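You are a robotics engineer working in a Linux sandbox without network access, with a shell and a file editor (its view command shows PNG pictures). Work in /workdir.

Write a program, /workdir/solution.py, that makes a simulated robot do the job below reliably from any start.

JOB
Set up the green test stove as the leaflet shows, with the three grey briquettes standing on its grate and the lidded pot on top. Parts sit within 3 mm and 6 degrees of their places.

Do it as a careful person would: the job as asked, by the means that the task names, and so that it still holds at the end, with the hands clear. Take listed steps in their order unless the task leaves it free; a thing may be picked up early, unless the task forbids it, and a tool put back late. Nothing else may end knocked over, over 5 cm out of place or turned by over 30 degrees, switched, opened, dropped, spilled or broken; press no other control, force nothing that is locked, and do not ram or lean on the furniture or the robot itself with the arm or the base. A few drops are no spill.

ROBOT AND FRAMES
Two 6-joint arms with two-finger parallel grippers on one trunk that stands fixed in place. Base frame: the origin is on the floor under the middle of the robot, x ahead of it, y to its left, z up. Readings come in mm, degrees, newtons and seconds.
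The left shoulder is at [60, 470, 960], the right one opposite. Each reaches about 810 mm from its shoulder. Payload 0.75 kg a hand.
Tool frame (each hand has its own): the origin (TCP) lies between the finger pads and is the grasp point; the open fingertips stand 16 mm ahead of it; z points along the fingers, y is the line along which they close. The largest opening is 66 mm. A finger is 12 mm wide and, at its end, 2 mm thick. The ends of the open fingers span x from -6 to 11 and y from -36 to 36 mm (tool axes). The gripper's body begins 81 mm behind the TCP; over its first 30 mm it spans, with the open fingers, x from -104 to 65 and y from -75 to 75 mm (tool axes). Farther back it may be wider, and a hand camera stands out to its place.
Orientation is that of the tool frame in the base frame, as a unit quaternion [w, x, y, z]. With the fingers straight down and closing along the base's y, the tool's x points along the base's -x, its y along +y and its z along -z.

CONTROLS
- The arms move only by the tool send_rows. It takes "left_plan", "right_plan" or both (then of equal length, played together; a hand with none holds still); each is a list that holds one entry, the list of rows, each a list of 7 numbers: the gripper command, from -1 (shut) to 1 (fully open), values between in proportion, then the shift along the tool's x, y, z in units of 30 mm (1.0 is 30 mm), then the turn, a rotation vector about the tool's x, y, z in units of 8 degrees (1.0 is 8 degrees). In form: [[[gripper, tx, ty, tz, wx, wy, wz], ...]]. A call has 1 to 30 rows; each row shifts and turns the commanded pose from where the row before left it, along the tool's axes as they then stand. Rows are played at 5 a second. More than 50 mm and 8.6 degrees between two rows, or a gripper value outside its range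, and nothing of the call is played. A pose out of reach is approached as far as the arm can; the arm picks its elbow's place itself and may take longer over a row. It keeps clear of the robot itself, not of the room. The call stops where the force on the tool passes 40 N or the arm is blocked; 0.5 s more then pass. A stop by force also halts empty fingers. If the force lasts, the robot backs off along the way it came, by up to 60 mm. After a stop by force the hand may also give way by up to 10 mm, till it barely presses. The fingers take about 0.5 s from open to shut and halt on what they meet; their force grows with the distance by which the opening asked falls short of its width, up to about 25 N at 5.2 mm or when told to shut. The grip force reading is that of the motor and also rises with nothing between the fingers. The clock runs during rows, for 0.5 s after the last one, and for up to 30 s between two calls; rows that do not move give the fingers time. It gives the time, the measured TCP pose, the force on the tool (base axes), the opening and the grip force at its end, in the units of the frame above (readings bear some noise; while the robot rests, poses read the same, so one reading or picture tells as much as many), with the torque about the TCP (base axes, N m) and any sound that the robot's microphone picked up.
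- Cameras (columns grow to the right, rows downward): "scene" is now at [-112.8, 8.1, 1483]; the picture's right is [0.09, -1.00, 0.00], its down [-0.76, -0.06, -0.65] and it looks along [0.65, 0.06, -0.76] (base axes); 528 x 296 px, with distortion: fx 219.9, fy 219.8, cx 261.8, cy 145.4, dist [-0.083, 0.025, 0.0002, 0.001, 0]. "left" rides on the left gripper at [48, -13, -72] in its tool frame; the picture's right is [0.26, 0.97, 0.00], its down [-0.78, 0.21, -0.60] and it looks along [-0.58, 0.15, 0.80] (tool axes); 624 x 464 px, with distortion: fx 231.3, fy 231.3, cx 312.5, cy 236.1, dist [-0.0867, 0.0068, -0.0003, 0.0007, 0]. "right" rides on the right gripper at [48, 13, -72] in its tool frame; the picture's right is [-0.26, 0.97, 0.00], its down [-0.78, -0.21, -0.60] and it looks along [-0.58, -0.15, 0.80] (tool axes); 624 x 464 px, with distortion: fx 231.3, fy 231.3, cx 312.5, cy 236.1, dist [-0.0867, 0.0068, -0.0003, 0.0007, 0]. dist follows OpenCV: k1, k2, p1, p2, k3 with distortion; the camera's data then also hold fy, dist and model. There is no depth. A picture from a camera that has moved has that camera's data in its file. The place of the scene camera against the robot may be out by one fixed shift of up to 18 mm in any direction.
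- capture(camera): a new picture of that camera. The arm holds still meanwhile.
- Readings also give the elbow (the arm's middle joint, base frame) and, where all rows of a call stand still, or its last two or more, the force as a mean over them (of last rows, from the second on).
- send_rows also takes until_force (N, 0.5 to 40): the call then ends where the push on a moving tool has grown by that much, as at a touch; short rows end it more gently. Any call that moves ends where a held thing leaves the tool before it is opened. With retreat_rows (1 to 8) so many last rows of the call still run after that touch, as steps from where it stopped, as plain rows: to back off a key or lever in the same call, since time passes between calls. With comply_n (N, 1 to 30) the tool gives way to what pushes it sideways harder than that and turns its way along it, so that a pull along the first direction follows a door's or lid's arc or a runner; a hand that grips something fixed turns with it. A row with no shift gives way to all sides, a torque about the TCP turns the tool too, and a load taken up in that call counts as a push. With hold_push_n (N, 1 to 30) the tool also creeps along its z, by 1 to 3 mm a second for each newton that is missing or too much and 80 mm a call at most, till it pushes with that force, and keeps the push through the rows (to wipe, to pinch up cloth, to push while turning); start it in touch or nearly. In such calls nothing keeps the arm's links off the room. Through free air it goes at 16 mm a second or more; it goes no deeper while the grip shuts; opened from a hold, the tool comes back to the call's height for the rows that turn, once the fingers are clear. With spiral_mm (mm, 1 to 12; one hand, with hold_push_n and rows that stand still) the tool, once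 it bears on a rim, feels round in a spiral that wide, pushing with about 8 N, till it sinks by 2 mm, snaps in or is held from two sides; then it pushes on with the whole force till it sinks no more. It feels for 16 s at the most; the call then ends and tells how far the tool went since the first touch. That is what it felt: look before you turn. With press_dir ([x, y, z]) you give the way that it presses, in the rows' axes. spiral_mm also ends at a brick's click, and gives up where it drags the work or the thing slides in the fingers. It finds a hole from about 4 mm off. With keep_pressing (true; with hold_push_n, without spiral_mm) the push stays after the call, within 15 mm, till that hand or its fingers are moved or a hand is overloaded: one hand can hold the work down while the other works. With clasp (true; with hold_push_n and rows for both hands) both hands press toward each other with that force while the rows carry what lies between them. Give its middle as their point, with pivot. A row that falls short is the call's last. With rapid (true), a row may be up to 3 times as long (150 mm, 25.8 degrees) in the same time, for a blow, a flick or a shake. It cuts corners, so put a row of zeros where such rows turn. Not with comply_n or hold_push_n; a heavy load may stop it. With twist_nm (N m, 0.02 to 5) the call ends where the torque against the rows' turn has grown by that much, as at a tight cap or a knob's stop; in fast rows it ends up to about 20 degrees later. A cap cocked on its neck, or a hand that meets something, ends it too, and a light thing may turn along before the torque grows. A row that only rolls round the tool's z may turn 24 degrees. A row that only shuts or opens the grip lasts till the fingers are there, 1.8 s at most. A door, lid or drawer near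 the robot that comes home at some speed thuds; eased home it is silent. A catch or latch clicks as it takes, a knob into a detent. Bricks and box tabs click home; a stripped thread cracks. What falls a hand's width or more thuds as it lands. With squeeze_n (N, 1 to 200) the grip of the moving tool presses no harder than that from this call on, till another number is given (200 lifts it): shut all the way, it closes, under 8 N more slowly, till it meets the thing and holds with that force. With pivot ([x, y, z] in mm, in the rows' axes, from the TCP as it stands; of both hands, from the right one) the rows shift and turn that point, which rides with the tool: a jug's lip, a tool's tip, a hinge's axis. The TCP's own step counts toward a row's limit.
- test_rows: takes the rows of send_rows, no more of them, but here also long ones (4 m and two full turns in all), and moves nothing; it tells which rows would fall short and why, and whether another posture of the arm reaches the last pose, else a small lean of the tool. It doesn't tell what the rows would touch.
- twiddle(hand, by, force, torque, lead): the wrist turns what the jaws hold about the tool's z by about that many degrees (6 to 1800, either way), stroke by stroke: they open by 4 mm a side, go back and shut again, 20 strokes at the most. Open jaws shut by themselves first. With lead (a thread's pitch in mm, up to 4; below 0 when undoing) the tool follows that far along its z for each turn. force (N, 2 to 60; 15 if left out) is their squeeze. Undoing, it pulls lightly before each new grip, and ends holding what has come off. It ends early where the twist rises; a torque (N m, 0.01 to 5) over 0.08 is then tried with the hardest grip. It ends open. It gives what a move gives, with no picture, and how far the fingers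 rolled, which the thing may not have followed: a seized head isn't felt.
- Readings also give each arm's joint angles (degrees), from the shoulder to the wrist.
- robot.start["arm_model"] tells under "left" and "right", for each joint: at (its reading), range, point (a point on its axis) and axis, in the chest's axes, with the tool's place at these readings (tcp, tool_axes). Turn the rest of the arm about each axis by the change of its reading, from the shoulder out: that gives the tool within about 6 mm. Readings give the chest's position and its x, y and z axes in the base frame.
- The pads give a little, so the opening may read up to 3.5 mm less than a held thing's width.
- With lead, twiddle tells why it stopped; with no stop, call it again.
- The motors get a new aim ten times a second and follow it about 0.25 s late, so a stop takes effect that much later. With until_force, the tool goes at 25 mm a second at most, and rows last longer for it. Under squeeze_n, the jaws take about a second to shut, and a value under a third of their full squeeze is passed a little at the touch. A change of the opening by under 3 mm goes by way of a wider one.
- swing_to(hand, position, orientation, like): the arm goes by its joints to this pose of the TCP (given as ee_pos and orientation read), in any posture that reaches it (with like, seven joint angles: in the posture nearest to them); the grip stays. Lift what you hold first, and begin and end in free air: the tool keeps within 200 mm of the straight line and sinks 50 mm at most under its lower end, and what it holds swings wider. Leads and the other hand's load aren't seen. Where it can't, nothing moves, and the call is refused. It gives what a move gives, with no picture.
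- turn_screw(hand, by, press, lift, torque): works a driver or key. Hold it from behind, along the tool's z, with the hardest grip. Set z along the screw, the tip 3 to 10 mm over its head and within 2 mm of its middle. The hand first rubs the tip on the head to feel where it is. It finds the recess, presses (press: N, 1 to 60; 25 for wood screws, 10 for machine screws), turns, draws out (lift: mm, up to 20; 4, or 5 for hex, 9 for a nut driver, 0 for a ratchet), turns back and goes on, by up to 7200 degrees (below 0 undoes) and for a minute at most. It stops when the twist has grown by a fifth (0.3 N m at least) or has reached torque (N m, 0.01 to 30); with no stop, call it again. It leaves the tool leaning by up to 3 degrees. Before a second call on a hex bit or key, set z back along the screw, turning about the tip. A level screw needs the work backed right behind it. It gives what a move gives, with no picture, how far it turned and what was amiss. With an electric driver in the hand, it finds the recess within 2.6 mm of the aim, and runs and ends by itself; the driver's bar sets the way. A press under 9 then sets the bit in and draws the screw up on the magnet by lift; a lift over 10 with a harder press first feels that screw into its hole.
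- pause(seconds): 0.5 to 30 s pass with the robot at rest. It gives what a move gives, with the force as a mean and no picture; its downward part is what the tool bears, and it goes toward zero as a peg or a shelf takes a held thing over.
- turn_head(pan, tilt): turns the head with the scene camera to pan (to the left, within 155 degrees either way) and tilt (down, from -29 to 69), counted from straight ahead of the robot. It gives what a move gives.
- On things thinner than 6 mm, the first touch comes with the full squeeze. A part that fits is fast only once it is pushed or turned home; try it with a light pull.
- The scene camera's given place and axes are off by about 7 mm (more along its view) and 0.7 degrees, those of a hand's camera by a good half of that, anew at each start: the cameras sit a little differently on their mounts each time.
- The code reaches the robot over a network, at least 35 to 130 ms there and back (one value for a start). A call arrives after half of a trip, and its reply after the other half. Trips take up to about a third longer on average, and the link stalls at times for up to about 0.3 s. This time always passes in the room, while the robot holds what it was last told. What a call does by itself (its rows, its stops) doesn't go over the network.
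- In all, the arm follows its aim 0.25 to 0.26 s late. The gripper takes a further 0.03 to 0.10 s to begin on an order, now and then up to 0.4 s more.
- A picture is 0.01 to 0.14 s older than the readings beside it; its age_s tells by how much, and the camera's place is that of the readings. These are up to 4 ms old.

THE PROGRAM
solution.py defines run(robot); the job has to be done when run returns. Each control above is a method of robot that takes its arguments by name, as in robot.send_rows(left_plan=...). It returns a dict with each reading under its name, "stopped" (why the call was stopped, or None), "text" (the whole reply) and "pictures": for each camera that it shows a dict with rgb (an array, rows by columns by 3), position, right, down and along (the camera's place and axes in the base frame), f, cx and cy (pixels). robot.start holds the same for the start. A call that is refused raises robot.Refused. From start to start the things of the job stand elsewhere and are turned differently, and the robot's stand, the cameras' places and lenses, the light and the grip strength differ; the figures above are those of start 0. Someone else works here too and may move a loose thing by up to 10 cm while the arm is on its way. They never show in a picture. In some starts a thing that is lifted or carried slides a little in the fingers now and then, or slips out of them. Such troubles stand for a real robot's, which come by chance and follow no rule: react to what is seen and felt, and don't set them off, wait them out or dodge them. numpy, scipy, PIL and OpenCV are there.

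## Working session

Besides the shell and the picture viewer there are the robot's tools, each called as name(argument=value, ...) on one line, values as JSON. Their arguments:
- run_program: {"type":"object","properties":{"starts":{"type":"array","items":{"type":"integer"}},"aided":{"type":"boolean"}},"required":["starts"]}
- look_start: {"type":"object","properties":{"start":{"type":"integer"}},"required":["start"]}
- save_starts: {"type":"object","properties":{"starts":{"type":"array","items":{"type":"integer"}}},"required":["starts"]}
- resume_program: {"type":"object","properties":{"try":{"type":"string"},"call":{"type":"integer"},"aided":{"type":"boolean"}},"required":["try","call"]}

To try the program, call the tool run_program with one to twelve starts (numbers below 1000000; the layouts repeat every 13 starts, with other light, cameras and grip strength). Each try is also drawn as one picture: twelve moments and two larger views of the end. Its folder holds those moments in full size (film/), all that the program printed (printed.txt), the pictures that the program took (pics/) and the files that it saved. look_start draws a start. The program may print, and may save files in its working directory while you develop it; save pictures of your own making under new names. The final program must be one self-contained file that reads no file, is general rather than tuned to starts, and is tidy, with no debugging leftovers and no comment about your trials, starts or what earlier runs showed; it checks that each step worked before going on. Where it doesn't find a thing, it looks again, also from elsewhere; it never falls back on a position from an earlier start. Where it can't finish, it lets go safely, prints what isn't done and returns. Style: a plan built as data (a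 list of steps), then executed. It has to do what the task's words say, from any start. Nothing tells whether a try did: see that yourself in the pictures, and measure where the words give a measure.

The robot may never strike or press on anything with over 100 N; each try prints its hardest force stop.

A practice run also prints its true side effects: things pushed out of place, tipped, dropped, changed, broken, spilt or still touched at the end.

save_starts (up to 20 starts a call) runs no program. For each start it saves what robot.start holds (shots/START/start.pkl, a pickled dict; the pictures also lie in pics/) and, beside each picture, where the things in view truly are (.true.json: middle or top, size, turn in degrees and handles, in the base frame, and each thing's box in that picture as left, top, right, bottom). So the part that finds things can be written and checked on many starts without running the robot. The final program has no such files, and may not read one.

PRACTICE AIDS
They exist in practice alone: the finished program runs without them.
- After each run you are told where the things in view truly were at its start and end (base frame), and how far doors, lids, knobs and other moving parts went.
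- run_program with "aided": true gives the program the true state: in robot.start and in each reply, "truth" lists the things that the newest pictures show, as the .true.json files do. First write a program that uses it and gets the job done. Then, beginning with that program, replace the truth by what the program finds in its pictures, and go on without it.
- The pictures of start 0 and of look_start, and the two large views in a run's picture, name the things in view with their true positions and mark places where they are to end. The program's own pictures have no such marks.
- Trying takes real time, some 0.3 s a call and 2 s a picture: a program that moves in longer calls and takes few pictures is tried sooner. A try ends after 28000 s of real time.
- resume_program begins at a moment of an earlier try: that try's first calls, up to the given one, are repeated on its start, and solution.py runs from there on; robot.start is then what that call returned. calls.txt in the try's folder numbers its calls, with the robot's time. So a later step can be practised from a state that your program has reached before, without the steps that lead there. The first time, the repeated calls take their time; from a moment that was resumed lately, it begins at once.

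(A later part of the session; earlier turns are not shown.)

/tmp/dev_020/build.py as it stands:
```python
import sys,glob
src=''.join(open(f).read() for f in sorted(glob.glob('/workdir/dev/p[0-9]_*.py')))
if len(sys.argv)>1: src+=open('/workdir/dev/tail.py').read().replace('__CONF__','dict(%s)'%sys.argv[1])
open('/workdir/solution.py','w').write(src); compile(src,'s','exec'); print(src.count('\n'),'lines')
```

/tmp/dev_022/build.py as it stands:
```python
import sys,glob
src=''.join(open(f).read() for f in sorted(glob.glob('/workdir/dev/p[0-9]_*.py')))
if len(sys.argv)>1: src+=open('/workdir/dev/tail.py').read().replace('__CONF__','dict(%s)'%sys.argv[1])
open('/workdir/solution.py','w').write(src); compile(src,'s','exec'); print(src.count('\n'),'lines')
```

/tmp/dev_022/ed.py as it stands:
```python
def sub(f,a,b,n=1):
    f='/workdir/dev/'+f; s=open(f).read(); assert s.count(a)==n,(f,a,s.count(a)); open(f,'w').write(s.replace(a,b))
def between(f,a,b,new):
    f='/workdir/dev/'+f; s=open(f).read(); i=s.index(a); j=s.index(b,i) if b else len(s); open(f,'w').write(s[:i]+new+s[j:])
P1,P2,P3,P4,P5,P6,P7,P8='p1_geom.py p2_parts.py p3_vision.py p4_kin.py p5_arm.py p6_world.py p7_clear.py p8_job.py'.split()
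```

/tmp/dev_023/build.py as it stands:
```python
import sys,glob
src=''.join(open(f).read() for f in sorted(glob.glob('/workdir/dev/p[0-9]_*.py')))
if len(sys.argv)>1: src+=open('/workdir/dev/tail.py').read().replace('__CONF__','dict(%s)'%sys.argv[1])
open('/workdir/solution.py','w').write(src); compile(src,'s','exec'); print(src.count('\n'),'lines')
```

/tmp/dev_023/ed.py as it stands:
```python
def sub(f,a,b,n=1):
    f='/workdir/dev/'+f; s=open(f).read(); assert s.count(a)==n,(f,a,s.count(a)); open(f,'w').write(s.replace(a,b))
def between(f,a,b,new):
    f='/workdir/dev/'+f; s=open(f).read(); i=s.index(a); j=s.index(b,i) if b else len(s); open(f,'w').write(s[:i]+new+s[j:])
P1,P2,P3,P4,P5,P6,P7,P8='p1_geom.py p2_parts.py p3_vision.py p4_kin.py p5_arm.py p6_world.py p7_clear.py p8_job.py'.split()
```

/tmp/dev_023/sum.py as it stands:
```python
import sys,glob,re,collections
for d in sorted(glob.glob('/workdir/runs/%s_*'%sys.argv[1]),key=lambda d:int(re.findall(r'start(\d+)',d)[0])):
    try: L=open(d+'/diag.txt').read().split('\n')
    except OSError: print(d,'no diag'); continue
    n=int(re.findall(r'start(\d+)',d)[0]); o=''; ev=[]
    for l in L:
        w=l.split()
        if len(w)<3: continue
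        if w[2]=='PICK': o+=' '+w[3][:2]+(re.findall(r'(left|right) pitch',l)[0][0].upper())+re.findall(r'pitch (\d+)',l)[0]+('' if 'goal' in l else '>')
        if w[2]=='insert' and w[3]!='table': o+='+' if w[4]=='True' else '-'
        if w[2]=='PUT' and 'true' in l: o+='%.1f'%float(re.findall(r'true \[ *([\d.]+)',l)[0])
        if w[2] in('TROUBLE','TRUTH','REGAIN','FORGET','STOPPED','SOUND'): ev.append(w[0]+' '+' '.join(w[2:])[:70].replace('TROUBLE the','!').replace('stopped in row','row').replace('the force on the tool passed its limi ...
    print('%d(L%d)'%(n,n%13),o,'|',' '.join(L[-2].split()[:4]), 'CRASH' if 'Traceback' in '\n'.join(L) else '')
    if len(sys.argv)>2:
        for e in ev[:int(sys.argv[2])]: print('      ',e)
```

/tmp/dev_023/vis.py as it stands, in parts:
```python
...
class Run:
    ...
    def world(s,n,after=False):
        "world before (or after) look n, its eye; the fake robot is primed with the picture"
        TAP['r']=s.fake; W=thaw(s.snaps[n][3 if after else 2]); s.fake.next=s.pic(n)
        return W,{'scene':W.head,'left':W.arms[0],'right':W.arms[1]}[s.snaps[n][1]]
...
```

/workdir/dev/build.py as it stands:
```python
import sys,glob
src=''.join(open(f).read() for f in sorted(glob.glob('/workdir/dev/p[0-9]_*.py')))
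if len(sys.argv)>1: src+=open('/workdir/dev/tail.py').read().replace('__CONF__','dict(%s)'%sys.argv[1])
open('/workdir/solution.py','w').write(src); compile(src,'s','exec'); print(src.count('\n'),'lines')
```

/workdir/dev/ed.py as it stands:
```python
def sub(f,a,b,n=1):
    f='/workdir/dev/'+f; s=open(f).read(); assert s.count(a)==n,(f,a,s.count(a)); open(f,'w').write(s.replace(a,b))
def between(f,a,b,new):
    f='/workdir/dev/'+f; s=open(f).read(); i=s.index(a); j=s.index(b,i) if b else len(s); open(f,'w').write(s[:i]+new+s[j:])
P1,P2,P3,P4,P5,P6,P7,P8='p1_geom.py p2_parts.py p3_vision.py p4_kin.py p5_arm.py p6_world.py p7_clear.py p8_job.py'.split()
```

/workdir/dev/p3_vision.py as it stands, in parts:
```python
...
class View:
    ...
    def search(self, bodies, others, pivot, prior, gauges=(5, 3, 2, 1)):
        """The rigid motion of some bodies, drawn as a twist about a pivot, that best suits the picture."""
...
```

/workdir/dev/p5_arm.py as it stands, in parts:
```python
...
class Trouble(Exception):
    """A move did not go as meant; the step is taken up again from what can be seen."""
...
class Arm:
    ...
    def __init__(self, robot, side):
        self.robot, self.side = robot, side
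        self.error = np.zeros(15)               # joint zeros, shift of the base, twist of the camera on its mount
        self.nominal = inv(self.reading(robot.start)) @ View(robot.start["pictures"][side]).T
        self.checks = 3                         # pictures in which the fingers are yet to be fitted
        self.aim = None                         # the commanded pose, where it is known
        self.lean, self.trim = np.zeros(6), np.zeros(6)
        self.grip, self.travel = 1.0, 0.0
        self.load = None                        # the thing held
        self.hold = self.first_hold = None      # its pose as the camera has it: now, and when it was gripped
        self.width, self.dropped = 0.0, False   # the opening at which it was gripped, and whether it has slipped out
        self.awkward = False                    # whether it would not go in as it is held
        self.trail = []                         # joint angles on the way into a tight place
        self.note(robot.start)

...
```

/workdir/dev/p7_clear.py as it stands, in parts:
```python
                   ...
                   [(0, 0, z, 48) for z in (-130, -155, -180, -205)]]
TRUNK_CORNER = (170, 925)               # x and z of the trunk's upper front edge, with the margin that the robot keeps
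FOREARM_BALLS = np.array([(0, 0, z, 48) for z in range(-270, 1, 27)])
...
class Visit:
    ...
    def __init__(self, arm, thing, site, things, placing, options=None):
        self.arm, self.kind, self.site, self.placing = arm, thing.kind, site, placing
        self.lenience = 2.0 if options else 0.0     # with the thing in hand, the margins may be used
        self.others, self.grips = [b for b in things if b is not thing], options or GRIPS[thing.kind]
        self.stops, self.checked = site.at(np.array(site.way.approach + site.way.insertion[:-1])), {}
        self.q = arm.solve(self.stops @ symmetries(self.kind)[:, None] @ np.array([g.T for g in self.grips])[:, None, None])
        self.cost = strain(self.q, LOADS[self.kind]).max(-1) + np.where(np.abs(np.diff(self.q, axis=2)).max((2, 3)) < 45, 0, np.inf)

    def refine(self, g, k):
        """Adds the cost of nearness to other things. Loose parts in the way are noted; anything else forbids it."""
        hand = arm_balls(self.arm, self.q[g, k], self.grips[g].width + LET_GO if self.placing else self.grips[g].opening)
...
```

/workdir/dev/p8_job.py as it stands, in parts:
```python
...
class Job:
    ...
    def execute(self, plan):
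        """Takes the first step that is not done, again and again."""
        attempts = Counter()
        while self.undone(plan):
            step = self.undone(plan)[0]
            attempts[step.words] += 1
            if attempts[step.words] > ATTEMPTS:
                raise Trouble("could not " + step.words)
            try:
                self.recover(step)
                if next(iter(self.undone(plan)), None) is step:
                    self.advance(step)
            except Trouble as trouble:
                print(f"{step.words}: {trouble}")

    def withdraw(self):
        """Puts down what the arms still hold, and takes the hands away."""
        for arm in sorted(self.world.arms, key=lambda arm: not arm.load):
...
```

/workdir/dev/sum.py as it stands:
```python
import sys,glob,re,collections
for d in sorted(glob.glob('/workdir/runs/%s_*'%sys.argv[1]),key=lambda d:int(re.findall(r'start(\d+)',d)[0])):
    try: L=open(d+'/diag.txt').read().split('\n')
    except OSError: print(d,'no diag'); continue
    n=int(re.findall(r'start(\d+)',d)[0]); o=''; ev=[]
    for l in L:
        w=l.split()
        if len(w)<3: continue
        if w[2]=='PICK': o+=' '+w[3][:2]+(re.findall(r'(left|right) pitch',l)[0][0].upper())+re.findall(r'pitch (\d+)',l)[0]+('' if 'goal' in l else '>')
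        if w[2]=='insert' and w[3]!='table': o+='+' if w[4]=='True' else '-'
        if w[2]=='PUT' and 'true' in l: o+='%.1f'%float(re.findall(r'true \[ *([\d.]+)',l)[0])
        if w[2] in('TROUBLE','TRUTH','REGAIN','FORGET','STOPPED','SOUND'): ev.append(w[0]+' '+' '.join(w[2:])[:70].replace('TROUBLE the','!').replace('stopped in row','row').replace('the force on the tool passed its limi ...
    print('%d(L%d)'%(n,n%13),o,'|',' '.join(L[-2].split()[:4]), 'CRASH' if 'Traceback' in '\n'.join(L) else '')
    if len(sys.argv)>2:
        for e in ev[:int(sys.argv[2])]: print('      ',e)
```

```bash
cd /workdir && cat > /tmp/e.py <<'E'
exec(open('dev/ed.py').read())
sub(P7,"TRUNK_CORNER = (170, 925)","TRUNK_CORNER = (168, 848)")
sub(P5,"        self.trail = []                         # joint","        self.mishaps = []                       # joint angles at which the present step went wrong\n        self.trail = []                         # joint")
sub(P7,'''axis=2)).max((2, 3)) < 45, 0, np.inf)
''','''axis=2)).max((2, 3)) < 45, 0, np.inf)
        for q in arm.mishaps:
            self.cost += 2.5 * np.exp(-np.nan_to_num(np.abs(self.q[:, :, -1] - q).max(-1) / 14) ** 2)
''')
sub(P8,'''                raise Trouble("could not " + step.words)
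''','''                raise Trouble("could not " + step.words)
            for arm in self.world.arms if attempts[step.words] == 1 else ():
                arm.mishaps = []
''')
sub(P8,'''                print(f"{step.words}: {trouble}")
''','''                print(f"{step.words}: {trouble}")
                for arm in self.world.arms:
                    arm.mishaps.append(arm.q)
''')
E
python3 /tmp/e.py; export OMP_NUM_THREADS=1; (python3 dev/t10.py "" 0 1 2 3 4 5 6 > /tmp/o1 2>&1 & python3 dev/t10.py "" 7 8 9 10 11 12 > /tmp/o2 2>&1; wait); cat /tmp/o1 /tmp/o2 | python3 -c "
import sys,re
for l in sys.stdin:
    w=l.split(); print(w[0],' '.join(x for x in w[1:] if 'NONE' in x or x[:2] in('ri','pa') or re.search(r'/([6-9]|\d\d)',x)))"
```

```text
0 pa:R15/7[139|58,54] ri:R10/13[80|89,36]>(325,-30) ri:L20/5[82|85,36] re:L30/6[114|66,38]
1 pa:R20/3[129|65,51] ri:R10/13[75|89,38]>(325,-30) ri:L20/5[82|85,36]
2 pa:R20/4[126|65,51] br:R0/7[70|87,42]>(285,-70) ri:R0/14[83|86,33]>(355,-45) ri:L20/6[73|85,40]
3 pa:R20/4[137|75,47] br:R0/7[83|83,36]>(250,-40) ri:R0/13[85|108,33]>(275,-90) ri:L20/6[70|95,42]
4 pa:R20/3[95|70,49] br:R10/7[59|91,48]>(330,-75) ri:R50/18[96|68,42] re:L0/13[90|63,47]>(330,15) re:R50/6e[79|58,49] po:L55/22[38|83,68]
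5 pa:R15/6[123|58,54] ri:R20/14[78|95,38]>(325,-30) ri:L20/5[82|85,36]
6 pa:R15/9[118|47,60] br:R50/6[108|49,54] br:R0/7[76|75,40]>(235,-5) ri:L30/10[72|100,43]
7 pa:R20/3[130|65,51] ri:R10/13[77|89,37]>(325,-30) ri:L20/5[82|85,36] po:L40/6[60|55,53]
8 pa:R30/11[132|47,62] br:R60/8[78|51,57] br:R10/7[67|72,44]>(335,-5) ri:L45/17[66|96,50] po:L35/6e[64|104,50] li:R50/11[52|77,63]>(375,-30)
9 pa:R20/4[71|65,51] br:R0/7[76|81,39]>(315,-65) ri:R20/16[82|93,36]>(355,-45) ri:L20/6[73|85,40] re:L30/6[102|65,39]
10 pa:R20/4[88|65,51] ri:R0/12[81|88,35]>(325,-30) ri:L20/5[82|85,36] po:L40/6[53|55,57]
11 pa:R20/4[137|89,39] br:R0/7[90|75,40]>(235,-5) ri:R35/10[113|74,35] re:L10/6[103|47,40]
12 pa:L25/9[67|81,50]>(355,-60) pa:R25/3[74|60,54] br:R0/6[104|64,45]>(340,-25) br:R0/7[73|69,43]>(330,-35) ri:R20/18[72|90,41]>(375,-30) ri:L30/7[83|82,37] re:L40/6[105|60,44] po:L35/24[37|62,62]>(380,-15) li:R60/7[61|46,61]
```

```bash
cd /workdir && python3 dev/build.py ""
```

```text
1925 lines
```

run_program(starts=[39,40,41,42,43,44,45,46,47,48,50,51], aided=true)

```text
start 39: the program ran to its end; ended at 875 s after 497 calls; force stops 0; side effects: none; picture: runs/028_start39/film.png
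truly, at the start (base frame, mm): silver ash pan middle [356.0, -276.0, 764.0], turned -71.0 degrees; black grate middle [459.0, 278.0, 774.0], turned -84.0 degrees; grey test briquette middle [315.0, -77.0, 783.0], turned -48.0 degrees; grey test briquette middle [488.0, -236.0, 783.0], turned -95.0 degrees; grey test briquette middle [478.0, -309.0, 783.0], turned -4.0 degrees; clay fire ring middle [480.0, -114.0, 787.0], turned -103.0 degrees; black pot rest middle [350.0, 305.0, 770.0], turned -124.0 degrees; black pot rest middle [286.0, 317.0, 770.0], turned -10.0 degrees; black pot rest middle [313.0, 144.0, 770.0], turned 102.0 degrees; silver test pot middle [638.0, 344.0, 780.0], turned 84.0 degrees; silver pot lid middle [653.0, -114.0, 768.0], turned -86.0 degrees; green stove body middle [450.0, 100.0, 785.0], turned -45.0 degrees; pink serving spoon middle [647.0, 38.0, 757.0], turned 166.0 degrees
truly, at the end (base frame, mm): silver ash pan middle [432.0, 83.0, 770.0], turned -45.0 degrees; black grate middle [451.0, 100.0, 824.0], turned 99.0 degrees; grey test briquette middle [443.0, 128.0, 839.0], turned -34.0 degrees; grey test briquette middle [431.0, 81.0, 839.0], turned -178.0 degrees; clay fire ring middle [451.0, 100.0, 849.0], turned -45.0 degrees; black pot rest middle [392.0, 114.0, 885.0], turned 165.0 degrees; black pot rest middle [467.0, 41.0, 885.0], turned 105.0 degrees; black pot rest middle [492.0, 142.0, 885.0], turned 45.0 degrees; silver test pot middle [450.0, 99.0, 935.0], turned -46.0 degrees; silver pot lid middle [449.0, 100.0, 976.0], turned -85.0 degrees; stove leaflet middle [423.0, 565.0, 883.0], turned -90.0 degrees

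start 40: the program ran to its end; ended at 951 s after 508 calls; force stops 0; side effects: none; picture: runs/028_start40/film.png
truly, at the start (base frame, mm): silver ash pan middle [348.0, -208.0, 764.0], turned -10.0 degrees; black grate middle [461.0, 280.0, 774.0], turned -93.0 degrees; grey test briquette middle [468.0, -232.0, 783.0], turned -107.0 degrees; grey test briquette middle [322.0, -74.0, 783.0], turned 137.0 degrees; grey test briquette middle [480.0, -294.0, 783.0], turned -17.0 degrees; clay fire ring middle [476.0, -91.0, 787.0], turned -89.0 degrees; black pot rest middle [345.0, 279.0, 770.0], turned -142.0 degrees; black pot rest middle [285.0, 275.0, 770.0], turned -52.0 degrees; black pot rest middle [300.0, 163.0, 770.0], turned 26.0 degrees; silver test pot middle [622.0, 289.0, 780.0], turned 6.0 degrees; silver pot lid middle [627.0, -99.0, 768.0], turned -97.0 degrees; green stove body middle [450.0, 100.0, 785.0], turned -45.0 degrees
truly, at the end (base frame, mm): silver ash pan middle [431.0, 84.0, 770.0], turned -45.0 degrees; black grate middle [450.0, 101.0, 824.0], turned 163.0 degrees; grey test briquette middle [429.0, 81.0, 839.0], turned 172.0 degrees; grey test briquette middle [443.0, 128.0, 839.0], turned 167.0 degrees; clay fire ring middle [450.0, 100.0, 849.0], turned -44.0 degrees; black pot rest middle [467.0, 41.0, 885.0], turned 104.0 degrees; black pot rest middle [392.0, 114.0, 885.0], turned -16.0 degrees; silver test pot middle [450.0, 100.0, 935.0], turned -46.0 degrees; silver pot lid middle [449.0, 101.0, 976.0], turned -95.0 degrees; stove leaflet middle [423.0, 565.0, 883.0], turned -90.0 degrees
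slide the ash pan into the door: the pan is not where it was
lay the grate in its recess: the briquette is not where it was
stand the third briquette on the grate: the ring is not where it was

start 41: the program ran to its end; ended at 1612 s after 867 calls; force stops 0; side effects: none; picture: runs/028_start41/film.png
truly, at the start (base frame, mm): silver ash pan middle [382.0, -223.0, 764.0], turned -91.0 degrees; black grate middle [469.0, 274.0, 774.0], turned -88.0 degrees; grey test briquette middle [433.0, -295.0, 783.0], turned 79.0 degrees; grey test briquette middle [323.0, -111.0, 783.0], turned -13.0 degrees; grey test briquette middle [493.0, -200.0, 783.0], turned -90.0 degrees; clay fire ring middle [432.0, -94.0, 787.0], turned -94.0 degrees; black pot rest middle [300.0, -13.0, 770.0], turned 59.0 degrees; black pot rest middle [333.0, 304.0, 770.0], turned 13.0 degrees; black pot rest middle [284.0, 375.0, 770.0], turned -139.0 degrees; silver test pot middle [630.0, 292.0, 780.0], turned -78.0 degrees; silver pot lid middle [614.0, -127.0, 768.0], turned -137.0 degrees; green stove body middle [450.0, 100.0, 785.0], turned -45.0 degrees; pink serving spoon middle [647.0, 37.0, 757.0], turned 166.0 degrees
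truly, at the end (base frame, mm): silver ash pan middle [431.0, 83.0, 770.0], turned -45.0 degrees; grey test briquette middle [431.0, 80.0, 839.0], turned 15.0 degrees; clay fire ring middle [449.0, 100.0, 849.0], turned -45.0 degrees; black pot rest middle [492.0, 142.0, 885.0], turned 44.0 degrees; black pot rest middle [390.0, 115.0, 885.0], turned -16.0 degrees; black pot rest middle [464.0, 43.0, 885.0], turned 106.0 degrees; silver test pot middle [457.0, 117.0, 935.0], turned 131.0 degrees; silver pot lid middle [327.0, 251.0, 768.0], turned -15.0 degrees; stove leaflet middle [424.0, 565.0, 883.0], turned -90.0 degrees
set the pot on the rests: the pot is not where it was
put the lid on the pot: the pot is not where it was
set the pot on the rests: not found: pot
set the pot on the rests: not found: pot
set the pot on the rests: not found: pot
set the pot on the rests: not found: pot
set the pot on the rests: not found: pot
set the pot on the rests: not found: pot
set the pot on the rests: not found: pot
set the pot on the rests: not found: pot
set the pot on the rests: not found: pot
could not set the pot on the rests
not done: set the pot on the rests
not done: put the lid on the pot

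start 42: the program ran to its end; ended at 1137 s after 646 calls; force stops 1, the hardest at 40 N; side effects: none; picture: runs/028_start42/film.png
truly, at the start (base frame, mm): silver ash pan middle [280.0, -233.0, 764.0], turned 8.0 degrees; black grate middle [387.0, 275.0, 774.0], turned -96.0 degrees; grey test briquette middle [363.0, -231.0, 783.0], turned 91.0 degrees; grey test briquette middle [441.0, -189.0, 783.0], turned -95.0 degrees; grey test briquette middle [465.0, -260.0, 783.0], turned 40.0 degrees; clay fire ring middle [420.0, -90.0, 787.0], turned -90.0 degrees; black pot rest middle [257.0, 37.0, 770.0], turned -177.0 degrees; black pot rest middle [280.0, 286.0, 770.0], turned -85.0 degrees; black pot rest middle [281.0, -61.0, 770.0], turned -1.0 degrees; silver test pot middle [566.0, 283.0, 780.0], turned 2.0 degrees; silver pot lid middle [600.0, -97.0, 768.0], turned 174.0 degrees; green stove body middle [400.0, 100.0, 785.0], turned -45.0 degrees; pink serving spoon middle [597.0, 37.0, 757.0], turned 166.0 degrees; charcoal briquette middle [752.0, -506.0, 872.0], turned 85.0 degrees; charcoal briquette middle [794.0, -495.0, 872.0], turned 85.0 degrees; charcoal briquette middle [816.0, -475.0, 901.0], turned 85.0 degrees
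truly, at the end (base frame, mm): silver ash pan middle [383.0, 85.0, 770.0], turned -45.0 degrees; black grate middle [403.0, 103.0, 824.0], turned 179.0 degrees; grey test briquette middle [381.0, 82.0, 839.0], turned 155.0 degrees; clay fire ring middle [402.0, 102.0, 849.0], turned 75.0 degrees; black pot rest middle [344.0, 117.0, 885.0], turned -15.0 degrees; black pot rest middle [417.0, 44.0, 885.0], turned 105.0 degrees; silver test pot middle [401.0, 101.0, 935.0], turned -46.0 degrees; silver pot lid middle [402.0, 101.0, 976.0], turned -128.0 degrees; stove leaflet middle [374.0, 565.0, 883.0], turned -90.0 degrees
slide the ash pan into the door: the pan does not go in
set the fire ring on the keys: the ring does not go in

start 43: the program ran to its end; ended at 762 s after 410 calls; force stops 0; side effects: none; picture: runs/028_start43/film.png
truly, at the start (base frame, mm): silver ash pan middle [384.0, -299.0, 764.0], turned 178.0 degrees; black grate middle [533.0, 225.0, 774.0], turned -94.0 degrees; grey test briquette middle [472.0, -263.0, 783.0], turned -77.0 degrees; grey test briquette middle [575.0, -261.0, 783.0], turned -83.0 degrees; grey test briquette middle [539.0, -326.0, 783.0], turned -106.0 degrees; clay fire ring middle [533.0, -157.0, 787.0], turned 88.0 degrees; black pot rest middle [352.0, 7.0, 770.0], turned 97.0 degrees; black pot rest middle [359.0, 170.0, 770.0], turned -53.0 degrees; black pot rest middle [418.0, 193.0, 770.0], turned 55.0 degrees; silver test pot middle [741.0, 145.0, 780.0], turned -39.0 degrees; silver pot lid middle [688.0, -268.0, 768.0], turned -173.0 degrees; green stove body middle [500.0, 50.0, 785.0], turned -45.0 degrees; pink serving spoon middle [697.0, -13.0, 757.0], turned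 166.0 degrees
truly, at the end (base frame, mm): silver ash pan middle [482.0, 32.0, 770.0], turned -45.0 degrees; black grate middle [501.0, 51.0, 824.0], turned -165.0 degrees; grey test briquette middle [482.0, 33.0, 839.0], turned -135.0 degrees; grey test briquette middle [493.0, 77.0, 839.0], turned -121.0 degrees; grey test briquette middle [529.0, 44.0, 839.0], turned -162.0 degrees; clay fire ring middle [499.0, 50.0, 849.0], turned 75.0 degrees; black pot rest middle [414.0, -79.0, 758.0], turned -53.0 degrees; black pot rest middle [542.0, 92.0, 885.0], turned -136.0 degrees; black pot rest middle [440.0, 66.0, 885.0], turned -16.0 degrees; silver test pot middle [741.0, 145.0, 780.0], turned -39.0 degrees; silver pot lid middle [688.0, -268.0, 768.0], turned -173.0 degrees; stove leaflet middle [474.0, 515.0, 883.0], turned -90.0 degrees
set the first pot rest in its notch: the rest slipped out
set the third pot rest in its notch: no way was found to move the rest
set the third pot rest in its notch: no way was found to move the rest
set the third pot rest in its notch: no way was found to move the rest
set the third pot rest in its notch: no way was found to move the rest
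set the third pot rest in its notch: no way was found to move the rest
set the third pot rest in its notch: no way was found to move the rest
set the third pot rest in its notch: no way was found to move the rest
set the third pot rest in its notch: no way was found to move the rest
set the third pot rest in its notch: no way was found to move the rest
set the third pot rest in its notch: no way was found to move the rest
set the third pot rest in its notch: no way was found to move the rest
set the third pot rest in its notch: no way was found to move the rest
could not set the third pot rest in its notch
not done: set the third pot rest in its notch
not done: set the pot on the rests
not done: put the lid on the pot

start 44: the program ran to its end; ended at 1071 s after 619 calls; force stops 0; side effects: none; picture: runs/028_start44/film.png
truly, at the start (base frame, mm): silver ash pan middle [359.0, -182.0, 764.0], turned -16.0 degrees; black grate middle [459.0, 281.0, 774.0], turned -94.0 degrees; grey test briquette middle [395.0, -52.0, 783.0], turned -147.0 degrees; grey test briquette middle [381.0, -308.0, 783.0], turned -38.0 degrees; grey test briquette middle [501.0, -243.0, 783.0], turned -130.0 degrees; clay fire ring middle [501.0, -96.0, 787.0], turned -89.0 degrees; black pot rest middle [366.0, 283.0, 770.0], turned 34.0 degrees; black pot rest middle [288.0, 269.0, 770.0], turned -139.0 degrees; black pot rest middle [305.0, 93.0, 770.0], turned -175.0 degrees; silver test pot middle [611.0, 291.0, 780.0], turned -93.0 degrees; silver pot lid middle [634.0, -250.0, 768.0], turned -87.0 degrees; green stove body middle [450.0, 100.0, 785.0], turned -45.0 degrees; pink serving spoon middle [647.0, 37.0, 757.0], turned 166.0 degrees
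truly, at the end (base frame, mm): silver ash pan middle [432.0, 82.0, 770.0], turned -45.0 degrees; grey test briquette middle [430.0, 81.0, 839.0], turned 145.0 degrees; clay fire ring middle [450.0, 100.0, 849.0], turned -44.0 degrees; black pot rest middle [468.0, 41.0, 885.0], turned -74.0 degrees; black pot rest middle [391.0, 114.0, 885.0], turned -15.0 degrees; silver test pot middle [452.0, 101.0, 935.0], turned -45.0 degrees; silver pot lid middle [451.0, 100.0, 976.0], turned -108.0 degrees; stove leaflet middle [424.0, 565.0, 883.0], turned -90.0 degrees
set the third pot rest in its notch: the rest slipped out
set the pot on the rests: the pot is not where it was
set the pot on the rests: the pot slipped out
put the lid on the pot: the lid slipped out

start 45: the program ran to its end; ended at 741 s after 400 calls; force stops 0; side effects: none; picture: runs/028_start45/film.png
truly, at the start (base frame, mm): silver ash pan middle [286.0, -118.0, 764.0], turned 13.0 degrees; black grate middle [418.0, 322.0, 774.0], turned -96.0 degrees; grey test briquette middle [335.0, -237.0, 783.0], turned 113.0 degrees; grey test briquette middle [439.0, -153.0, 783.0], turned -101.0 degrees; grey test briquette middle [422.0, -210.0, 783.0], turned 168.0 degrees; clay fire ring middle [420.0, -40.0, 787.0], turned -90.0 degrees; black pot rest middle [265.0, 285.0, 770.0], turned -164.0 degrees; black pot rest middle [241.0, 198.0, 770.0], turned -34.0 degrees; black pot rest middle [254.0, 110.0, 770.0], turned -58.0 degrees; silver test pot middle [590.0, 296.0, 780.0], turned -89.0 degrees; silver pot lid middle [581.0, -67.0, 768.0], turned -97.0 degrees; green stove body middle [400.0, 150.0, 785.0], turned -45.0 degrees; pink serving spoon middle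 [597.0, 87.0, 757.0], turned 166.0 degrees
truly, at the end (base frame, mm): silver ash pan middle [381.0, 133.0, 770.0], turned -45.0 degrees; grey test briquette middle [381.0, 131.0, 839.0], turned 120.0 degrees; clay fire ring middle [400.0, 150.0, 849.0], turned -164.0 degrees; black pot rest middle [417.0, 92.0, 885.0], turned -75.0 degrees; black pot rest middle [341.0, 164.0, 885.0], turned 165.0 degrees; silver test pot middle [399.0, 150.0, 935.0], turned -45.0 degrees; silver pot lid middle [400.0, 151.0, 976.0], turned -51.0 degrees; stove leaflet middle [399.0, 613.0, 883.0], turned -89.0 degrees

start 46: the program ran to its end; ended at 947 s after 565 calls; force stops 0; side effects: none; picture: runs/028_start46/film.png
truly, at the start (base frame, mm): silver ash pan middle [342.0, -214.0, 764.0], turned -8.0 degrees; black grate middle [481.0, 282.0, 774.0], turned -86.0 degrees; grey test briquette middle [430.0, -217.0, 783.0], turned 13.0 degrees; grey test briquette middle [362.0, -47.0, 783.0], turned 25.0 degrees; grey test briquette middle [510.0, -292.0, 783.0], turned 115.0 degrees; clay fire ring middle [470.0, -90.0, 787.0], turned -90.0 degrees; black pot rest middle [309.0, 291.0, 770.0], turned 1.0 degrees; black pot rest middle [382.0, 263.0, 770.0], turned 166.0 degrees; black pot rest middle [290.0, 188.0, 770.0], turned 79.0 degrees; silver test pot middle [686.0, 189.0, 780.0], turned -96.0 degrees; silver pot lid middle [632.0, -233.0, 768.0], turned -1.0 degrees; green stove body middle [450.0, 100.0, 785.0], turned -45.0 degrees; pink serving spoon middle [647.0, 37.0, 757.0], turned 166.0 degrees
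truly, at the end (base frame, mm): silver ash pan middle [432.0, 82.0, 770.0], turned -45.0 degrees; black grate middle [451.0, 100.0, 824.0], turned -168.0 degrees; grey test briquette middle [429.0, 80.0, 839.0], turned -52.0 degrees; clay fire ring middle [450.0, 100.0, 849.0], turned -44.0 degrees; black pot rest middle [467.0, 43.0, 885.0], turned -75.0 degrees; black pot rest middle [392.0, 114.0, 885.0], turned 165.0 degrees; silver test pot middle [450.0, 99.0, 935.0], turned -47.0 degrees; silver pot lid middle [451.0, 98.0, 976.0], turned 62.0 degrees; stove leaflet middle [424.0, 565.0, 883.0], turned -90.0 degrees
stand the third briquette on the grate: the briquette is not where it was

start 47: the program ran to its end; ended at 740 s after 437 calls; force stops 52, the hardest at 40 N; side effects: none; picture: runs/028_start47/film.png
truly, at the start (base frame, mm): silver ash pan middle [391.0, -185.0, 764.0], turned -68.0 degrees; black grate middle [551.0, 326.0, 774.0], turned -100.0 degrees; grey test briquette middle [343.0, -73.0, 783.0], turned -93.0 degrees; grey test briquette middle [413.0, -45.0, 783.0], turned 173.0 degrees; grey test briquette middle [521.0, -171.0, 783.0], turned 77.0 degrees; clay fire ring middle [516.0, -43.0, 787.0], turned -92.0 degrees; black pot rest middle [356.0, 50.0, 770.0], turned -16.0 degrees; black pot rest middle [344.0, 165.0, 770.0], turned 14.0 degrees; black pot rest middle [395.0, 288.0, 770.0], turned -165.0 degrees; silver test pot middle [738.0, 248.0, 780.0], turned 173.0 degrees; silver pot lid middle [660.0, -93.0, 768.0], turned -91.0 degrees; green stove body middle [500.0, 150.0, 785.0], turned -45.0 degrees; pink serving spoon middle [697.0, 88.0, 757.0], turned 166.0 degrees
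truly, at the end (base frame, mm): silver ash pan middle [483.0, 133.0, 770.0], turned -46.0 degrees; black grate middle [501.0, 150.0, 824.0], turned 120.0 degrees; grey test briquette middle [526.0, 144.0, 839.0], turned -33.0 degrees; grey test briquette middle [470.0, 155.0, 839.0], turned 80.0 degrees; grey test briquette middle [494.0, 181.0, 839.0], turned 51.0 degrees; clay fire ring middle [376.0, -112.0, 788.0], turned -123.0 degrees; black pot rest middle [333.0, 72.0, 770.0], turned -2.0 degrees; black pot rest middle [344.0, 165.0, 770.0], turned 14.0 degrees; black pot rest middle [395.0, 288.0, 770.0], turned -165.0 degrees; silver test pot middle [738.0, 248.0, 780.0], turned 173.0 degrees; silver pot lid middle [660.0, -93.0, 768.0], turned -91.0 degrees; stove leaflet middle [487.0, 612.0, 883.0], turned -90.0 degrees
the left arm stopped in row 4 (left hand): the force on the tool passed its limit at 40 N (the readings are from after the stop); the commanded pose is now the measured one
set the fire ring on the keys: the left arm stopped in row 4 (left hand): the force on the tool passed its limit at 40 N (the readings are from after the stop); the commanded pose is now the measured one
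set the fire ring on the keys: the left arm stopped in row 4 (left hand): the force on the tool passed its limit at 40 N (the readings are from after the stop); the commanded pose is now the measured one
set the fire ring on the keys: the left arm stopped in row 4 (left hand): the force on the tool passed its limit at 40 N (the readings are from after the stop); the commanded pose is now the measured one
set the fire ring on the keys: the left arm stopped in row 4 (left hand): the force on the tool passed its limit at 40 N (the readings are from after the stop); the commanded pose is now the measured one
set the fire ring on the keys: the left arm stopped in row 4 (left hand): the force on the tool passed its limit at 40 N (the readings are from after the stop); the commanded pose is now the measured one
set the fire ring on the keys: the left arm stopped in row 5 (left hand): the force on the tool passed its limit at 40 N (the readings are from after the stop); the commanded pose is now the measured one
set the fire ring on the keys: the left arm stopped in row 3 (left hand): the force on the tool passed its limit at 40 N (the readings are from after the stop); the commanded pose is now the measured one
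set the fire ring on the keys: the left arm stopped in row 5 (left hand): the force on the tool passed its limit at 40 N (the readings are from after the stop); the commanded pose is now the measured one
set the fire ring on the keys: the left arm stopped in row 4 (left hand): the force on the tool passed its limit at 40 N (the readings are from after the stop); the commanded pose is now the measured one
set the fire ring on the keys: the left arm stopped in row 4 (left hand): the force on the tool passed its limit at 40 N (the readings are from after the stop); the commanded pose is now the measured one
could not set the fire ring on the keys
not done: set the fire ring on the keys
not done: set the first pot rest in its notch
not done: set the second pot rest in its notch
not done: set the third pot rest in its notch
not done: set the pot on the rests
not done: put the lid on the pot

start 48: the program ran to its end; ended at 2621 s after 1033 calls; force stops 0; side effects: st rest on the floor; picture: runs/028_start48/film.png
truly, at the start (base frame, mm): silver ash pan middle [312.0, -143.0, 764.0], turned -179.0 degrees; black grate middle [449.0, 283.0, 774.0], turned -86.0 degrees; grey test briquette middle [487.0, -225.0, 783.0], turned -12.0 degrees; grey test briquette middle [450.0, -288.0, 783.0], turned 61.0 degrees; grey test briquette middle [305.0, -272.0, 783.0], turned 70.0 degrees; clay fire ring middle [503.0, -116.0, 787.0], turned -97.0 degrees; black pot rest middle [308.0, 129.0, 770.0], turned -175.0 degrees; black pot rest middle [307.0, -35.0, 770.0], turned -12.0 degrees; black pot rest middle [316.0, 270.0, 770.0], turned -61.0 degrees; silver test pot middle [710.0, 174.0, 780.0], turned -7.0 degrees; silver pot lid middle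 [653.0, -165.0, 768.0], turned -87.0 degrees; green stove body middle [450.0, 100.0, 785.0], turned -45.0 degrees; pink serving spoon middle [647.0, 37.0, 757.0], turned 166.0 degrees
truly, at the end (base frame, mm): silver ash pan middle [432.0, 82.0, 770.0], turned -46.0 degrees; grey test briquette middle [443.0, 127.0, 839.0], turned -135.0 degrees; grey test briquette middle [478.0, 92.0, 839.0], turned -16.0 degrees; grey test briquette middle [429.0, 80.0, 839.0], turned 157.0 degrees; clay fire ring middle [450.0, 100.0, 849.0], turned -44.0 degrees; black pot rest middle [493.0, 142.0, 885.0], turned 45.0 degrees; black pot rest middle [392.0, 114.0, 885.0], turned -15.0 degrees; silver test pot middle [710.0, 174.0, 780.0], turned -7.0 degrees; silver pot lid middle [653.0, -165.0, 768.0], turned -87.0 degrees; stove leaflet middle [424.0, 565.0, 883.0], turned -90.0 degrees
slide the ash pan into the door: the pan is not where it was
stand the third briquette on the grate: the briquette does not go in
stand the third briquette on the grate: the pot is not where it was
stand the third briquette on the grate: the briquette is not where it was
stand the third briquette on the grate: the briquette is not where it was
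set the second pot rest in its notch: the rest slipped out
set the third pot rest in its notch: not found: rest
set the third pot rest in its notch: not found: rest
set the third pot rest in its notch: not found: rest
set the third pot rest in its notch: not found: rest
set the third pot rest in its notch: not found: rest
set the third pot rest in its notch: not found: rest
set the third pot rest in its notch: the rest is not where it was
set the third pot rest in its notch: not found: rest
set the third pot rest in its notch: the rest is not where it was
set the third pot rest in its notch: the jaws shut to 0.0 mm on the rest
set the third pot rest in its notch: the rest is not where it was
set the third pot rest in its notch: the rest is not where it was
could not set the third pot rest in its notch
not done: set the third pot rest in its notch
not done: set the pot on the rests
not done: put the lid on the pot

start 50: the program ran to its end; ended at 995 s after 567 calls; force stops 0; side effects: none; picture: runs/028_start50/film.png
truly, at the start (base frame, mm): silver ash pan middle [302.0, -267.0, 764.0], turned 4.0 degrees; black grate middle [391.0, 222.0, 774.0], turned -90.0 degrees; grey test briquette middle [458.0, -261.0, 783.0], turned 104.0 degrees; grey test briquette middle [470.0, -340.0, 783.0], turned -137.0 degrees; grey test briquette middle [387.0, -332.0, 783.0], turned 173.0 degrees; clay fire ring middle [423.0, -150.0, 787.0], turned -90.0 degrees; black pot rest middle [287.0, 217.0, 770.0], turned 18.0 degrees; black pot rest middle [258.0, 142.0, 770.0], turned -92.0 degrees; black pot rest middle [246.0, 76.0, 770.0], turned -82.0 degrees; silver test pot middle [660.0, 148.0, 780.0], turned -6.0 degrees; silver pot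 lid middle [595.0, -147.0, 768.0], turned -99.0 degrees; green stove body middle [400.0, 50.0, 785.0], turned -45.0 degrees; pink serving spoon middle [597.0, -13.0, 757.0], turned 166.0 degrees; charcoal briquette middle [752.0, -556.0, 872.0], turned 85.0 degrees; charcoal briquette middle [794.0, -545.0, 872.0], turned 85.0 degrees; charcoal briquette middle [816.0, -525.0, 901.0], turned 85.0 degrees
truly, at the end (base frame, mm): silver ash pan middle [380.0, 32.0, 770.0], turned -46.0 degrees; grey test briquette middle [381.0, 30.0, 839.0], turned -113.0 degrees; clay fire ring middle [400.0, 50.0, 849.0], turned -44.0 degrees; black pot rest middle [417.0, -8.0, 885.0], turned -74.0 degrees; black pot rest middle [343.0, 64.0, 885.0], turned -15.0 degrees; black pot rest middle [443.0, 93.0, 885.0], turned -134.0 degrees; silver test pot middle [399.0, 52.0, 935.0], turned -45.0 degrees; silver pot lid middle [400.0, 52.0, 976.0], turned -35.0 degrees; stove leaflet middle [370.0, 513.0, 883.0], turned -89.0 degrees
set the pot on the rests: the pot does not go in

start 51: the program ran to its end; ended at 938 s after 552 calls; force stops 1, the hardest at 40 N; side effects: none; picture: runs/028_start51/film.png
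truly, at the start (base frame, mm): silver ash pan middle [381.0, -100.0, 764.0], turned -176.0 degrees; black grate middle [531.0, 277.0, 774.0], turned -78.0 degrees; grey test briquette middle [398.0, -263.0, 783.0], turned -115.0 degrees; grey test briquette middle [499.0, -230.0, 783.0], turned -28.0 degrees; grey test briquette middle [473.0, -290.0, 783.0], turned 15.0 degrees; clay fire ring middle [520.0, -90.0, 787.0], turned -90.0 degrees; black pot rest middle [397.0, 272.0, 770.0], turned 58.0 degrees; black pot rest middle [357.0, 196.0, 770.0], turned 8.0 degrees; black pot rest middle [337.0, 243.0, 770.0], turned -16.0 degrees; silver test pot middle [690.0, 201.0, 780.0], turned -87.0 degrees; silver pot lid middle [665.0, -182.0, 768.0], turned -87.0 degrees; green stove body middle [500.0, 100.0, 785.0], turned -45.0 degrees
truly, at the end (base frame, mm): silver ash pan middle [482.0, 81.0, 770.0], turned -46.0 degrees; black grate middle [501.0, 99.0, 824.0], turned -149.0 degrees; grey test briquette middle [492.0, 128.0, 839.0], turned -98.0 degrees; grey test briquette middle [481.0, 80.0, 839.0], turned -85.0 degrees; clay fire ring middle [500.0, 100.0, 849.0], turned -44.0 degrees; black pot rest middle [516.0, 42.0, 885.0], turned -75.0 degrees; black pot rest middle [441.0, 114.0, 885.0], turned -13.0 degrees; silver test pot middle [498.0, 100.0, 935.0], turned -45.0 degrees; silver pot lid middle [499.0, 100.0, 976.0], turned -84.0 degrees; stove leaflet middle [474.0, 565.0, 883.0], turned -90.0 degrees
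```

```bash
cd /workdir; python3 dev/sum.py 028 0 | cut -c1-330; python3 dev/s2.py 028
```

```text
39(L0)  brR0>t paR0>t paR20++t1.0r grL20+t1.0 brR50t+t0.3 brR40+t1.1 brL10t+t1.0 riR10>t riL20+t0.0 reL20+t0.8 reL20+t0.7 reL30+t0.8 poL35+++t1.0 liR50+t1.4 | 497 875 END 1681 
40(L1)  brR10> paR20! paR20+2.2 grL20f!--+1.0 brR50+1.6 brR40+1.4rf brL10f!rff brL10+1.0 riR10> riL20+1.0 reL20+1.4 reL0+0.9 reL30+1.0 poL20+0.0 liR50+1.4 | 508 951 END 1784 
41(L2)  brR0> reR10> paR20+2.0 grL20+0.0 brR50+++1.3 brR40+++4.7 brR0> brL20++2.0r brL10+0.8 riR0> riL30+1.0 reL20+---+0.8 reL20+0.7 reL30+1.5 poL30! poL20++3.2 liR60+2.0r liL20!rfttt!!!!!!!!!! | 867 1612 END 3258 
42(L3)  reR0> paR15-+-s!t+-!rttttt paR15+2.0 grL20+1.4 brR40++1.2 brR30++1.2 brR0> brL10+0.8 riR45-----!r riR0> riL30+1.0 reL30+0.8 reL10+0.7 reL20+0.7 poL10+1.4 liR50+1.0 | 646 1137 END 2195 
43(L4)  paR20+t1.5 grL30+t1.0 brR50+t1.0 brR40++3.3 brR20> brL20+t0.3 riR50--+t1.0 reL30!srft reL30t-+-++t1.5 reL20t++t0.8!!!!!!!!!!!!! | 410 762 END 1464 
44(L5)  brR0> paR10> paR20-+1.5 grL20+1.4 brR50+1.2 brR40++0.8 brL30+++1.2 riR20> riL20+1.4 reL30+1.4 reL0+0.7 reL30s!rft reL30+1.6 poL10!s!rft poL10+2.2r poL10+1.0 liR50s!rftt liR50+1.4r liL30+1.4 | 619 1071 END 2024 
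45(L6)  paR15+2.0 grL10-+1.0 brR50+++1.2 brR40+1.1 brR0> brL10++1.2 riL30+1.0 reL10+1.1 reL10+0.7 reL10+0.4 poL0t+2.0 liR60+1.4 | 400 741 END 1464 
46(L7)  brR10>t paR20---+t1.5 grL20+1.0 brR50t+++3.4 brR40+t1.2 brL10! brL20+2.0r brL10+1.0 riR10> riL20+t1.0 reL10+0.5r reL0+t0.9 reL30+t1.1 poL35tt++++t1.0 liR60+t1.4 | 565 947 END 1839 
47(L8)  brR0> reL0> brR10> paR30s!+1.5 grL20+1.0 brL40+1.1 brR60+2.9 brR10> brL10+1.0 riL45s!s!s!s!s!s!s!s!s!s!s!s!s!s!s!s!s!s!s!s!s!s!s!s!s!s!s!s!s!s!s!s!s!s!s!s!s!s!s!s!s!s!s!s!s!s!s!s!!s!s!s!t | 437 740 END 1296 
48(L9)  reR0> paR20tf! paR20-+1.5 grL20+1.0 brR50++2.3 brR40++++1.2 brR0> brL20-----!r brL10f!! brL10! brL20+++1.0r brL10+1.2 riR10> riL20+1.4 reL20+0.8 reL20s!rfttt reL0+1.7r reL0+0.9!!!!!! reL30!rf! reL30!rf reL30!rf reL30!rf reL30!! | 1033 2621 END 4643 
50(L11)  paR15++t3.2 grL20+t1.4 brR30t++t1.2 brR20+t0.8 brR0>t brL20++++t1.2 riR30--+t1.4 reL10+t0.4 reL10+t1.7 reL30+t0.4 poL25+++++!rt poL10++t1.4 liR40+t1.0 | 567 995 END 1931 
51(L12)  paL25> paR25s!+2.3 grL30+1.4 brR10> brL20++1.0 brR50+0.8 brR0> brL20+1.2 riR20> riL20+1.0 reL20+t1.5r reL10+1.7 reL40+0.7 poL35> poL20+++t2.2 liR60+t1.0 | 552 938 END 1704 
pan 12 true mean [-1.6  0.6] sd [0.5 0.8] true-bel mean [-1.8  0.4] sd [0.5 0.4] max 3.2
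grate 12 true mean [ 0.1 -0.4] sd [0.9 0.6] true-bel mean [ 0.3 -0.1] sd [0.4 0.5] max 1.4
briquette 39 true mean [0.2 0.1] sd [1.4 0.8] true-bel mean [0.3 0.2] sd [0.9 0.5] max 4.7
ring 11 true mean [0.7 0.3] sd [0.7 0.5] true-bel mean [0.4 0.2] sd [0.4 0.4] max 1.4
rest 32 true mean [ 0.1 -0.3] sd [0.9 0.5] true-bel mean [-0.2  0.2] sd [0.7 0.8] max 1.7
pot 10 true mean [ 0.4 -0.8] sd [1.1 1.1] true-bel mean [-0.2  0.1] sd [0.6 0.4] max 3.1
lid 10 true mean [ 0.6 -0.4] sd [0.5 1. ] true-bel mean [-0.3 -0.2] sd [0.6 0.6] max 2.0
```

```bash
cd /workdir && cat > /tmp/a.py <<'E'
import glob,re
for f in sorted(glob.glob('runs/02[38]_*/diag.txt')):
    L=open(f).read().split('\n')
    for i,l in enumerate(L):
        if 'slipped out' in l:
            p=[x for x in L[:i] if 'PICK' in x][-1]; j=[x for x in L[:i] if 'jaws 0' in x][-1]
            print(f[5:16],l.split()[0],re.sub(' +',' ',p[10:62]),'| shut',j.split()[0],'dt',int(l.split()[1])-int(j.split()[1]),'|',[re.sub(r' +',' ',x[16:]) for x in L[i:i+14] if 'TRUTH' in x or 'found' in x][:2])
E
python3 /tmp/a.py; grep -n "TRUTH\|found re\|FORGET\|PICK rest\|TROUBLE the" runs/028_start48/diag.txt | sed -n '/rest slipped/,$p' | cut -d: -f2- | sed 's/  */ /g' | cut -c1-110 | head -16
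```

```text
023_start33 101 PICK grate [472.6 281.4 749.9] left pitch 20 w 12 co | shut 99 dt 3 | ['black grate [485.0, 279.0, 774.0] -76.0 tilt 0', 'd gr(476,278,-0) missing []']
028_start43 287 PICK rest [364.7 17.2 749.9] left pitch 30 w 38 cos | shut 285 dt 4 | ['black pot rest [414.0, -79.0, 758.0] -53.0 tilt 90', 'd re(442,-57,-54,lying) missing []']
028_start44 408 PICK rest [374.1 282.5 749.5] left pitch 30 w 16 cos | shut 406 dt 3 | ['black pot rest [374.0, 286.0, 770.0] 35.0 tilt 0', 'd re(382,284,34) missing []']
028_start44 466 PICK pot [621.3 288.5 750.3] left pitch 10 w 2 cost  | shut 458 dt 24 | ['silver test pot [323.0, 226.0, 780.0] -99.0 tilt 0', 'd po(332,226,81) missing []']
028_start44 545 PICK lid [ 640.1 -253.5 749.8] right pitch 50 w 22  | shut 543 dt 3 | ['silver pot lid [637.0, -248.0, 768.0] -89.0 tilt 0', 'charcoal briquette [844.0, -495.0, 872.0] 85.0 tilt 0']
028_start48 584 PICK rest [306. 130.3 749.7] left pitch 20 w 16 cos | shut 582 dt 3 | ['black pot rest [254.0, 191.0, 8.0] 127.0 tilt 90']
 584 1011 TROUBLE the rest slipped out
 587 1014 FORGET rest [305.6 129.3 750. ] 0.98 238
 594 1033 TRUTH black pot rest [254.0, 191.0, 8.0] 127.0 tilt 90
 617 1116 TRUTH charcoal briquette [844.0, -495.0, 872.0] 85.0 tilt 0
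 617 1116 TRUTH charcoal briquette [866.0, -475.0, 901.0] 85.0 tilt 0
 623 1145 PICK rest [313.4 272.5 749.6] left pitch 0 w 16 cost 1.5 to goal
 680 1336 PICK rest [391.4 114.9 866. ] left pitch 0 w 16 cost 2.5 to goal
 884 2120 found re(254,259,90) missing []
 884 2120 PICK rest [253.8 258.6 750. ] left pitch 30 w 16 cost 2.7 to goal
 888 2131 TROUBLE the rest is not where it was
 889 2133 FORGET rest [253.8 258.6 750. ] 0.42 142
 938 2325 found re(254,253,91) missing []
 938 2325 PICK rest [254. 252.9 750. ] left pitch 30 w 16 cost 3.9 to goal
 942 2335 TROUBLE the rest is not where it was
 943 2337 FORGET rest [254. 252.9 750. ] 0.44 140
 965 2412 found re(254,257,90) missing []
```

```bash
cd /workdir && grep -v "aim \[\|jaws" runs/028_start41/diag.txt | sed -n '/set the pot on/,$p' | sed 's/  */ /g; s/ [bgpl][rae][0-9]*!\?//g' | cut -c1-150 | head -50
```

```text
 533 909 STEP set the pot on the rests
 533 909 PICK pot [625.3 295.4 749.9]ft pitch 30 w 2 cost 3.3 to goal
 538 921 lookft po64
 540 923 lookft po67
 544 928 lookft po50
 545 932 weight pot 1.1
 546 932 lookft PO40 | slid [ 0. -0. 0. -0. 0. -0.] tilt 0.1 true 1
 549 943 lookft ri79 li86 PO25! re74 | slid [ 0. -0.1 0. 0. 0. 0. ] tilt 0.3 true 1 off [-1. -2.3 44.8]
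 549 943 TROUBLE the pot is not where it was
 549 943 again
 553 954 lookft st61 ri72 PO22! re22! re64 | slid [ 0. -0.1 0. -0. 0. 0. ] tilt 0.5 true 4 off [-0.8 -0.7 88.4]
 555 957 lookft st71 ri64 PO22! re67 | slid [ 0. -0.1 0. 0. 0. 0. ] tilt 0.1 true 4 off [ 0. 1.4 46.1]
 557 960 lookft st66 ri62 PO28! re78 | slid [ 0. -0.1 -0. -0. 0. 0. ] tilt 0.1 true 4 off [-0.3 0.3 15.5]
 558 963 insert table False [-0.3 -0.9 5.7]
 562 967 lookft st73 ri75 li86 po70 re75
 562 967 PUT pot [2.9 0.8 2.2] 
 562 967 again
 562 967 PICK pot [362.2 -58.1 750.8]ft pitch 20 w 2 cost 1.8 to goal
 566 973 lookft st63 ri80 li85 po72 re80
 568 976 lookft st65 ri76 li81 po62 re76
 572 981 unsure pot 33
 572 981 lookft st89 li89 po53
 573 985 weight pot 2.8
 574 985 lookft st73 ri40! PO69 re95 | slid [-0.2 -0.3 -0.1 0.6 -0.2 -0.1] tilt 0.9 true 1
 576 993 lookft st94 ri98 PO50 re67 | slid [-0.2 -0.3 -0.1 0.6 -0.2 -0.1] tilt 0.2 true 1 off [ 0.7 0.8 43.9]
 578 996 lookft st79 ri85 PO65 re80 | slid [ 2.6 -0.8 -1.2 1.2 1.7 0.3] tilt 2.0 true 1 off [-2.6 -0.5 12.2]
 585 1005 lookft st100 ri80 PO55 re77 | slid [ 2.7 -2. -2.2 2. 2.3 -0.3] tilt 1.1 true 1 off [ 1.6 -1.8 1.6]
 585 1005 insert pot True [ 1.6 -1.8 1.6]
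 588 1009 lookft st100 ri84 PO61 re82 | slid [ 3.5 -1. -2. 1.2 2.6 0.3] tilt 0.9 true 2 off [-0.7 1.3 9.3]
 595 1018 lookft st94 ri80 PO54 re84 | slid [ 4.5 -1.7 -3.3 2.1 4.2 -0. ] tilt 1.4 true 1 off [0.1 0.9 1.9]
 595 1018 insert pot True [0.1 0.9 1.9]
 599 1023 sure pot -45
 599 1023 lookft ri83 po79 re88
 599 1023 PUT pot [2.1 1. 0.4] true [ 3.2 -0.8 0. ] tilt 0 fwd/leftl [1.6 1.4] true [2.5 1.9]
 599 1023 STEP put the lid on the pot
 599 1023 PICK lid [ 608.1 -123.3 749.5] right pitch 60 w 22 cost 5.0 to goal
 604 1040 look right li99
 606 1042 look right li94
 611 1048 look right li84
 612 1052 weight lid 1.5
 613 1052 look right LI84 | slid [ 0. 0. 0. 0. -0. -0.] tilt 0.2 true 0
 615 1057 look right LI87 po82 | slid [0. 0. 0.2 0. 0. 0. ] tilt 0.2 true 0 off [-2.2 1.3 49.7]
 617 1060 look right LI84 po82 | slid [0. 0.1 0.3 0. 0. 0. ] tilt 0.8 true 1 off [ 1.2 3. 15.3]
 625 1070 look right LI67 po57 | slid [0. 0.1 0.3 0. 0. 0. ] tilt 0.6 true 0 off [0.9 1.9 0.2]
 625 1070 insert lid True [0.9 1.9 0.2]
 629 1075 look right li87 po78
 629 1075 PUT lid [2.4 0.2 0.1] true [2. 1. 0.] tilt 0 fwd/leftl [ 1.9 -1.6] true [ 1.4 -1.4]
 629 1075 again
 629 1075 REGAIN lid [450.4 103.6 958.4]
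 635 1092 lookft st57 ri74 li98 po44! re93 re73
```

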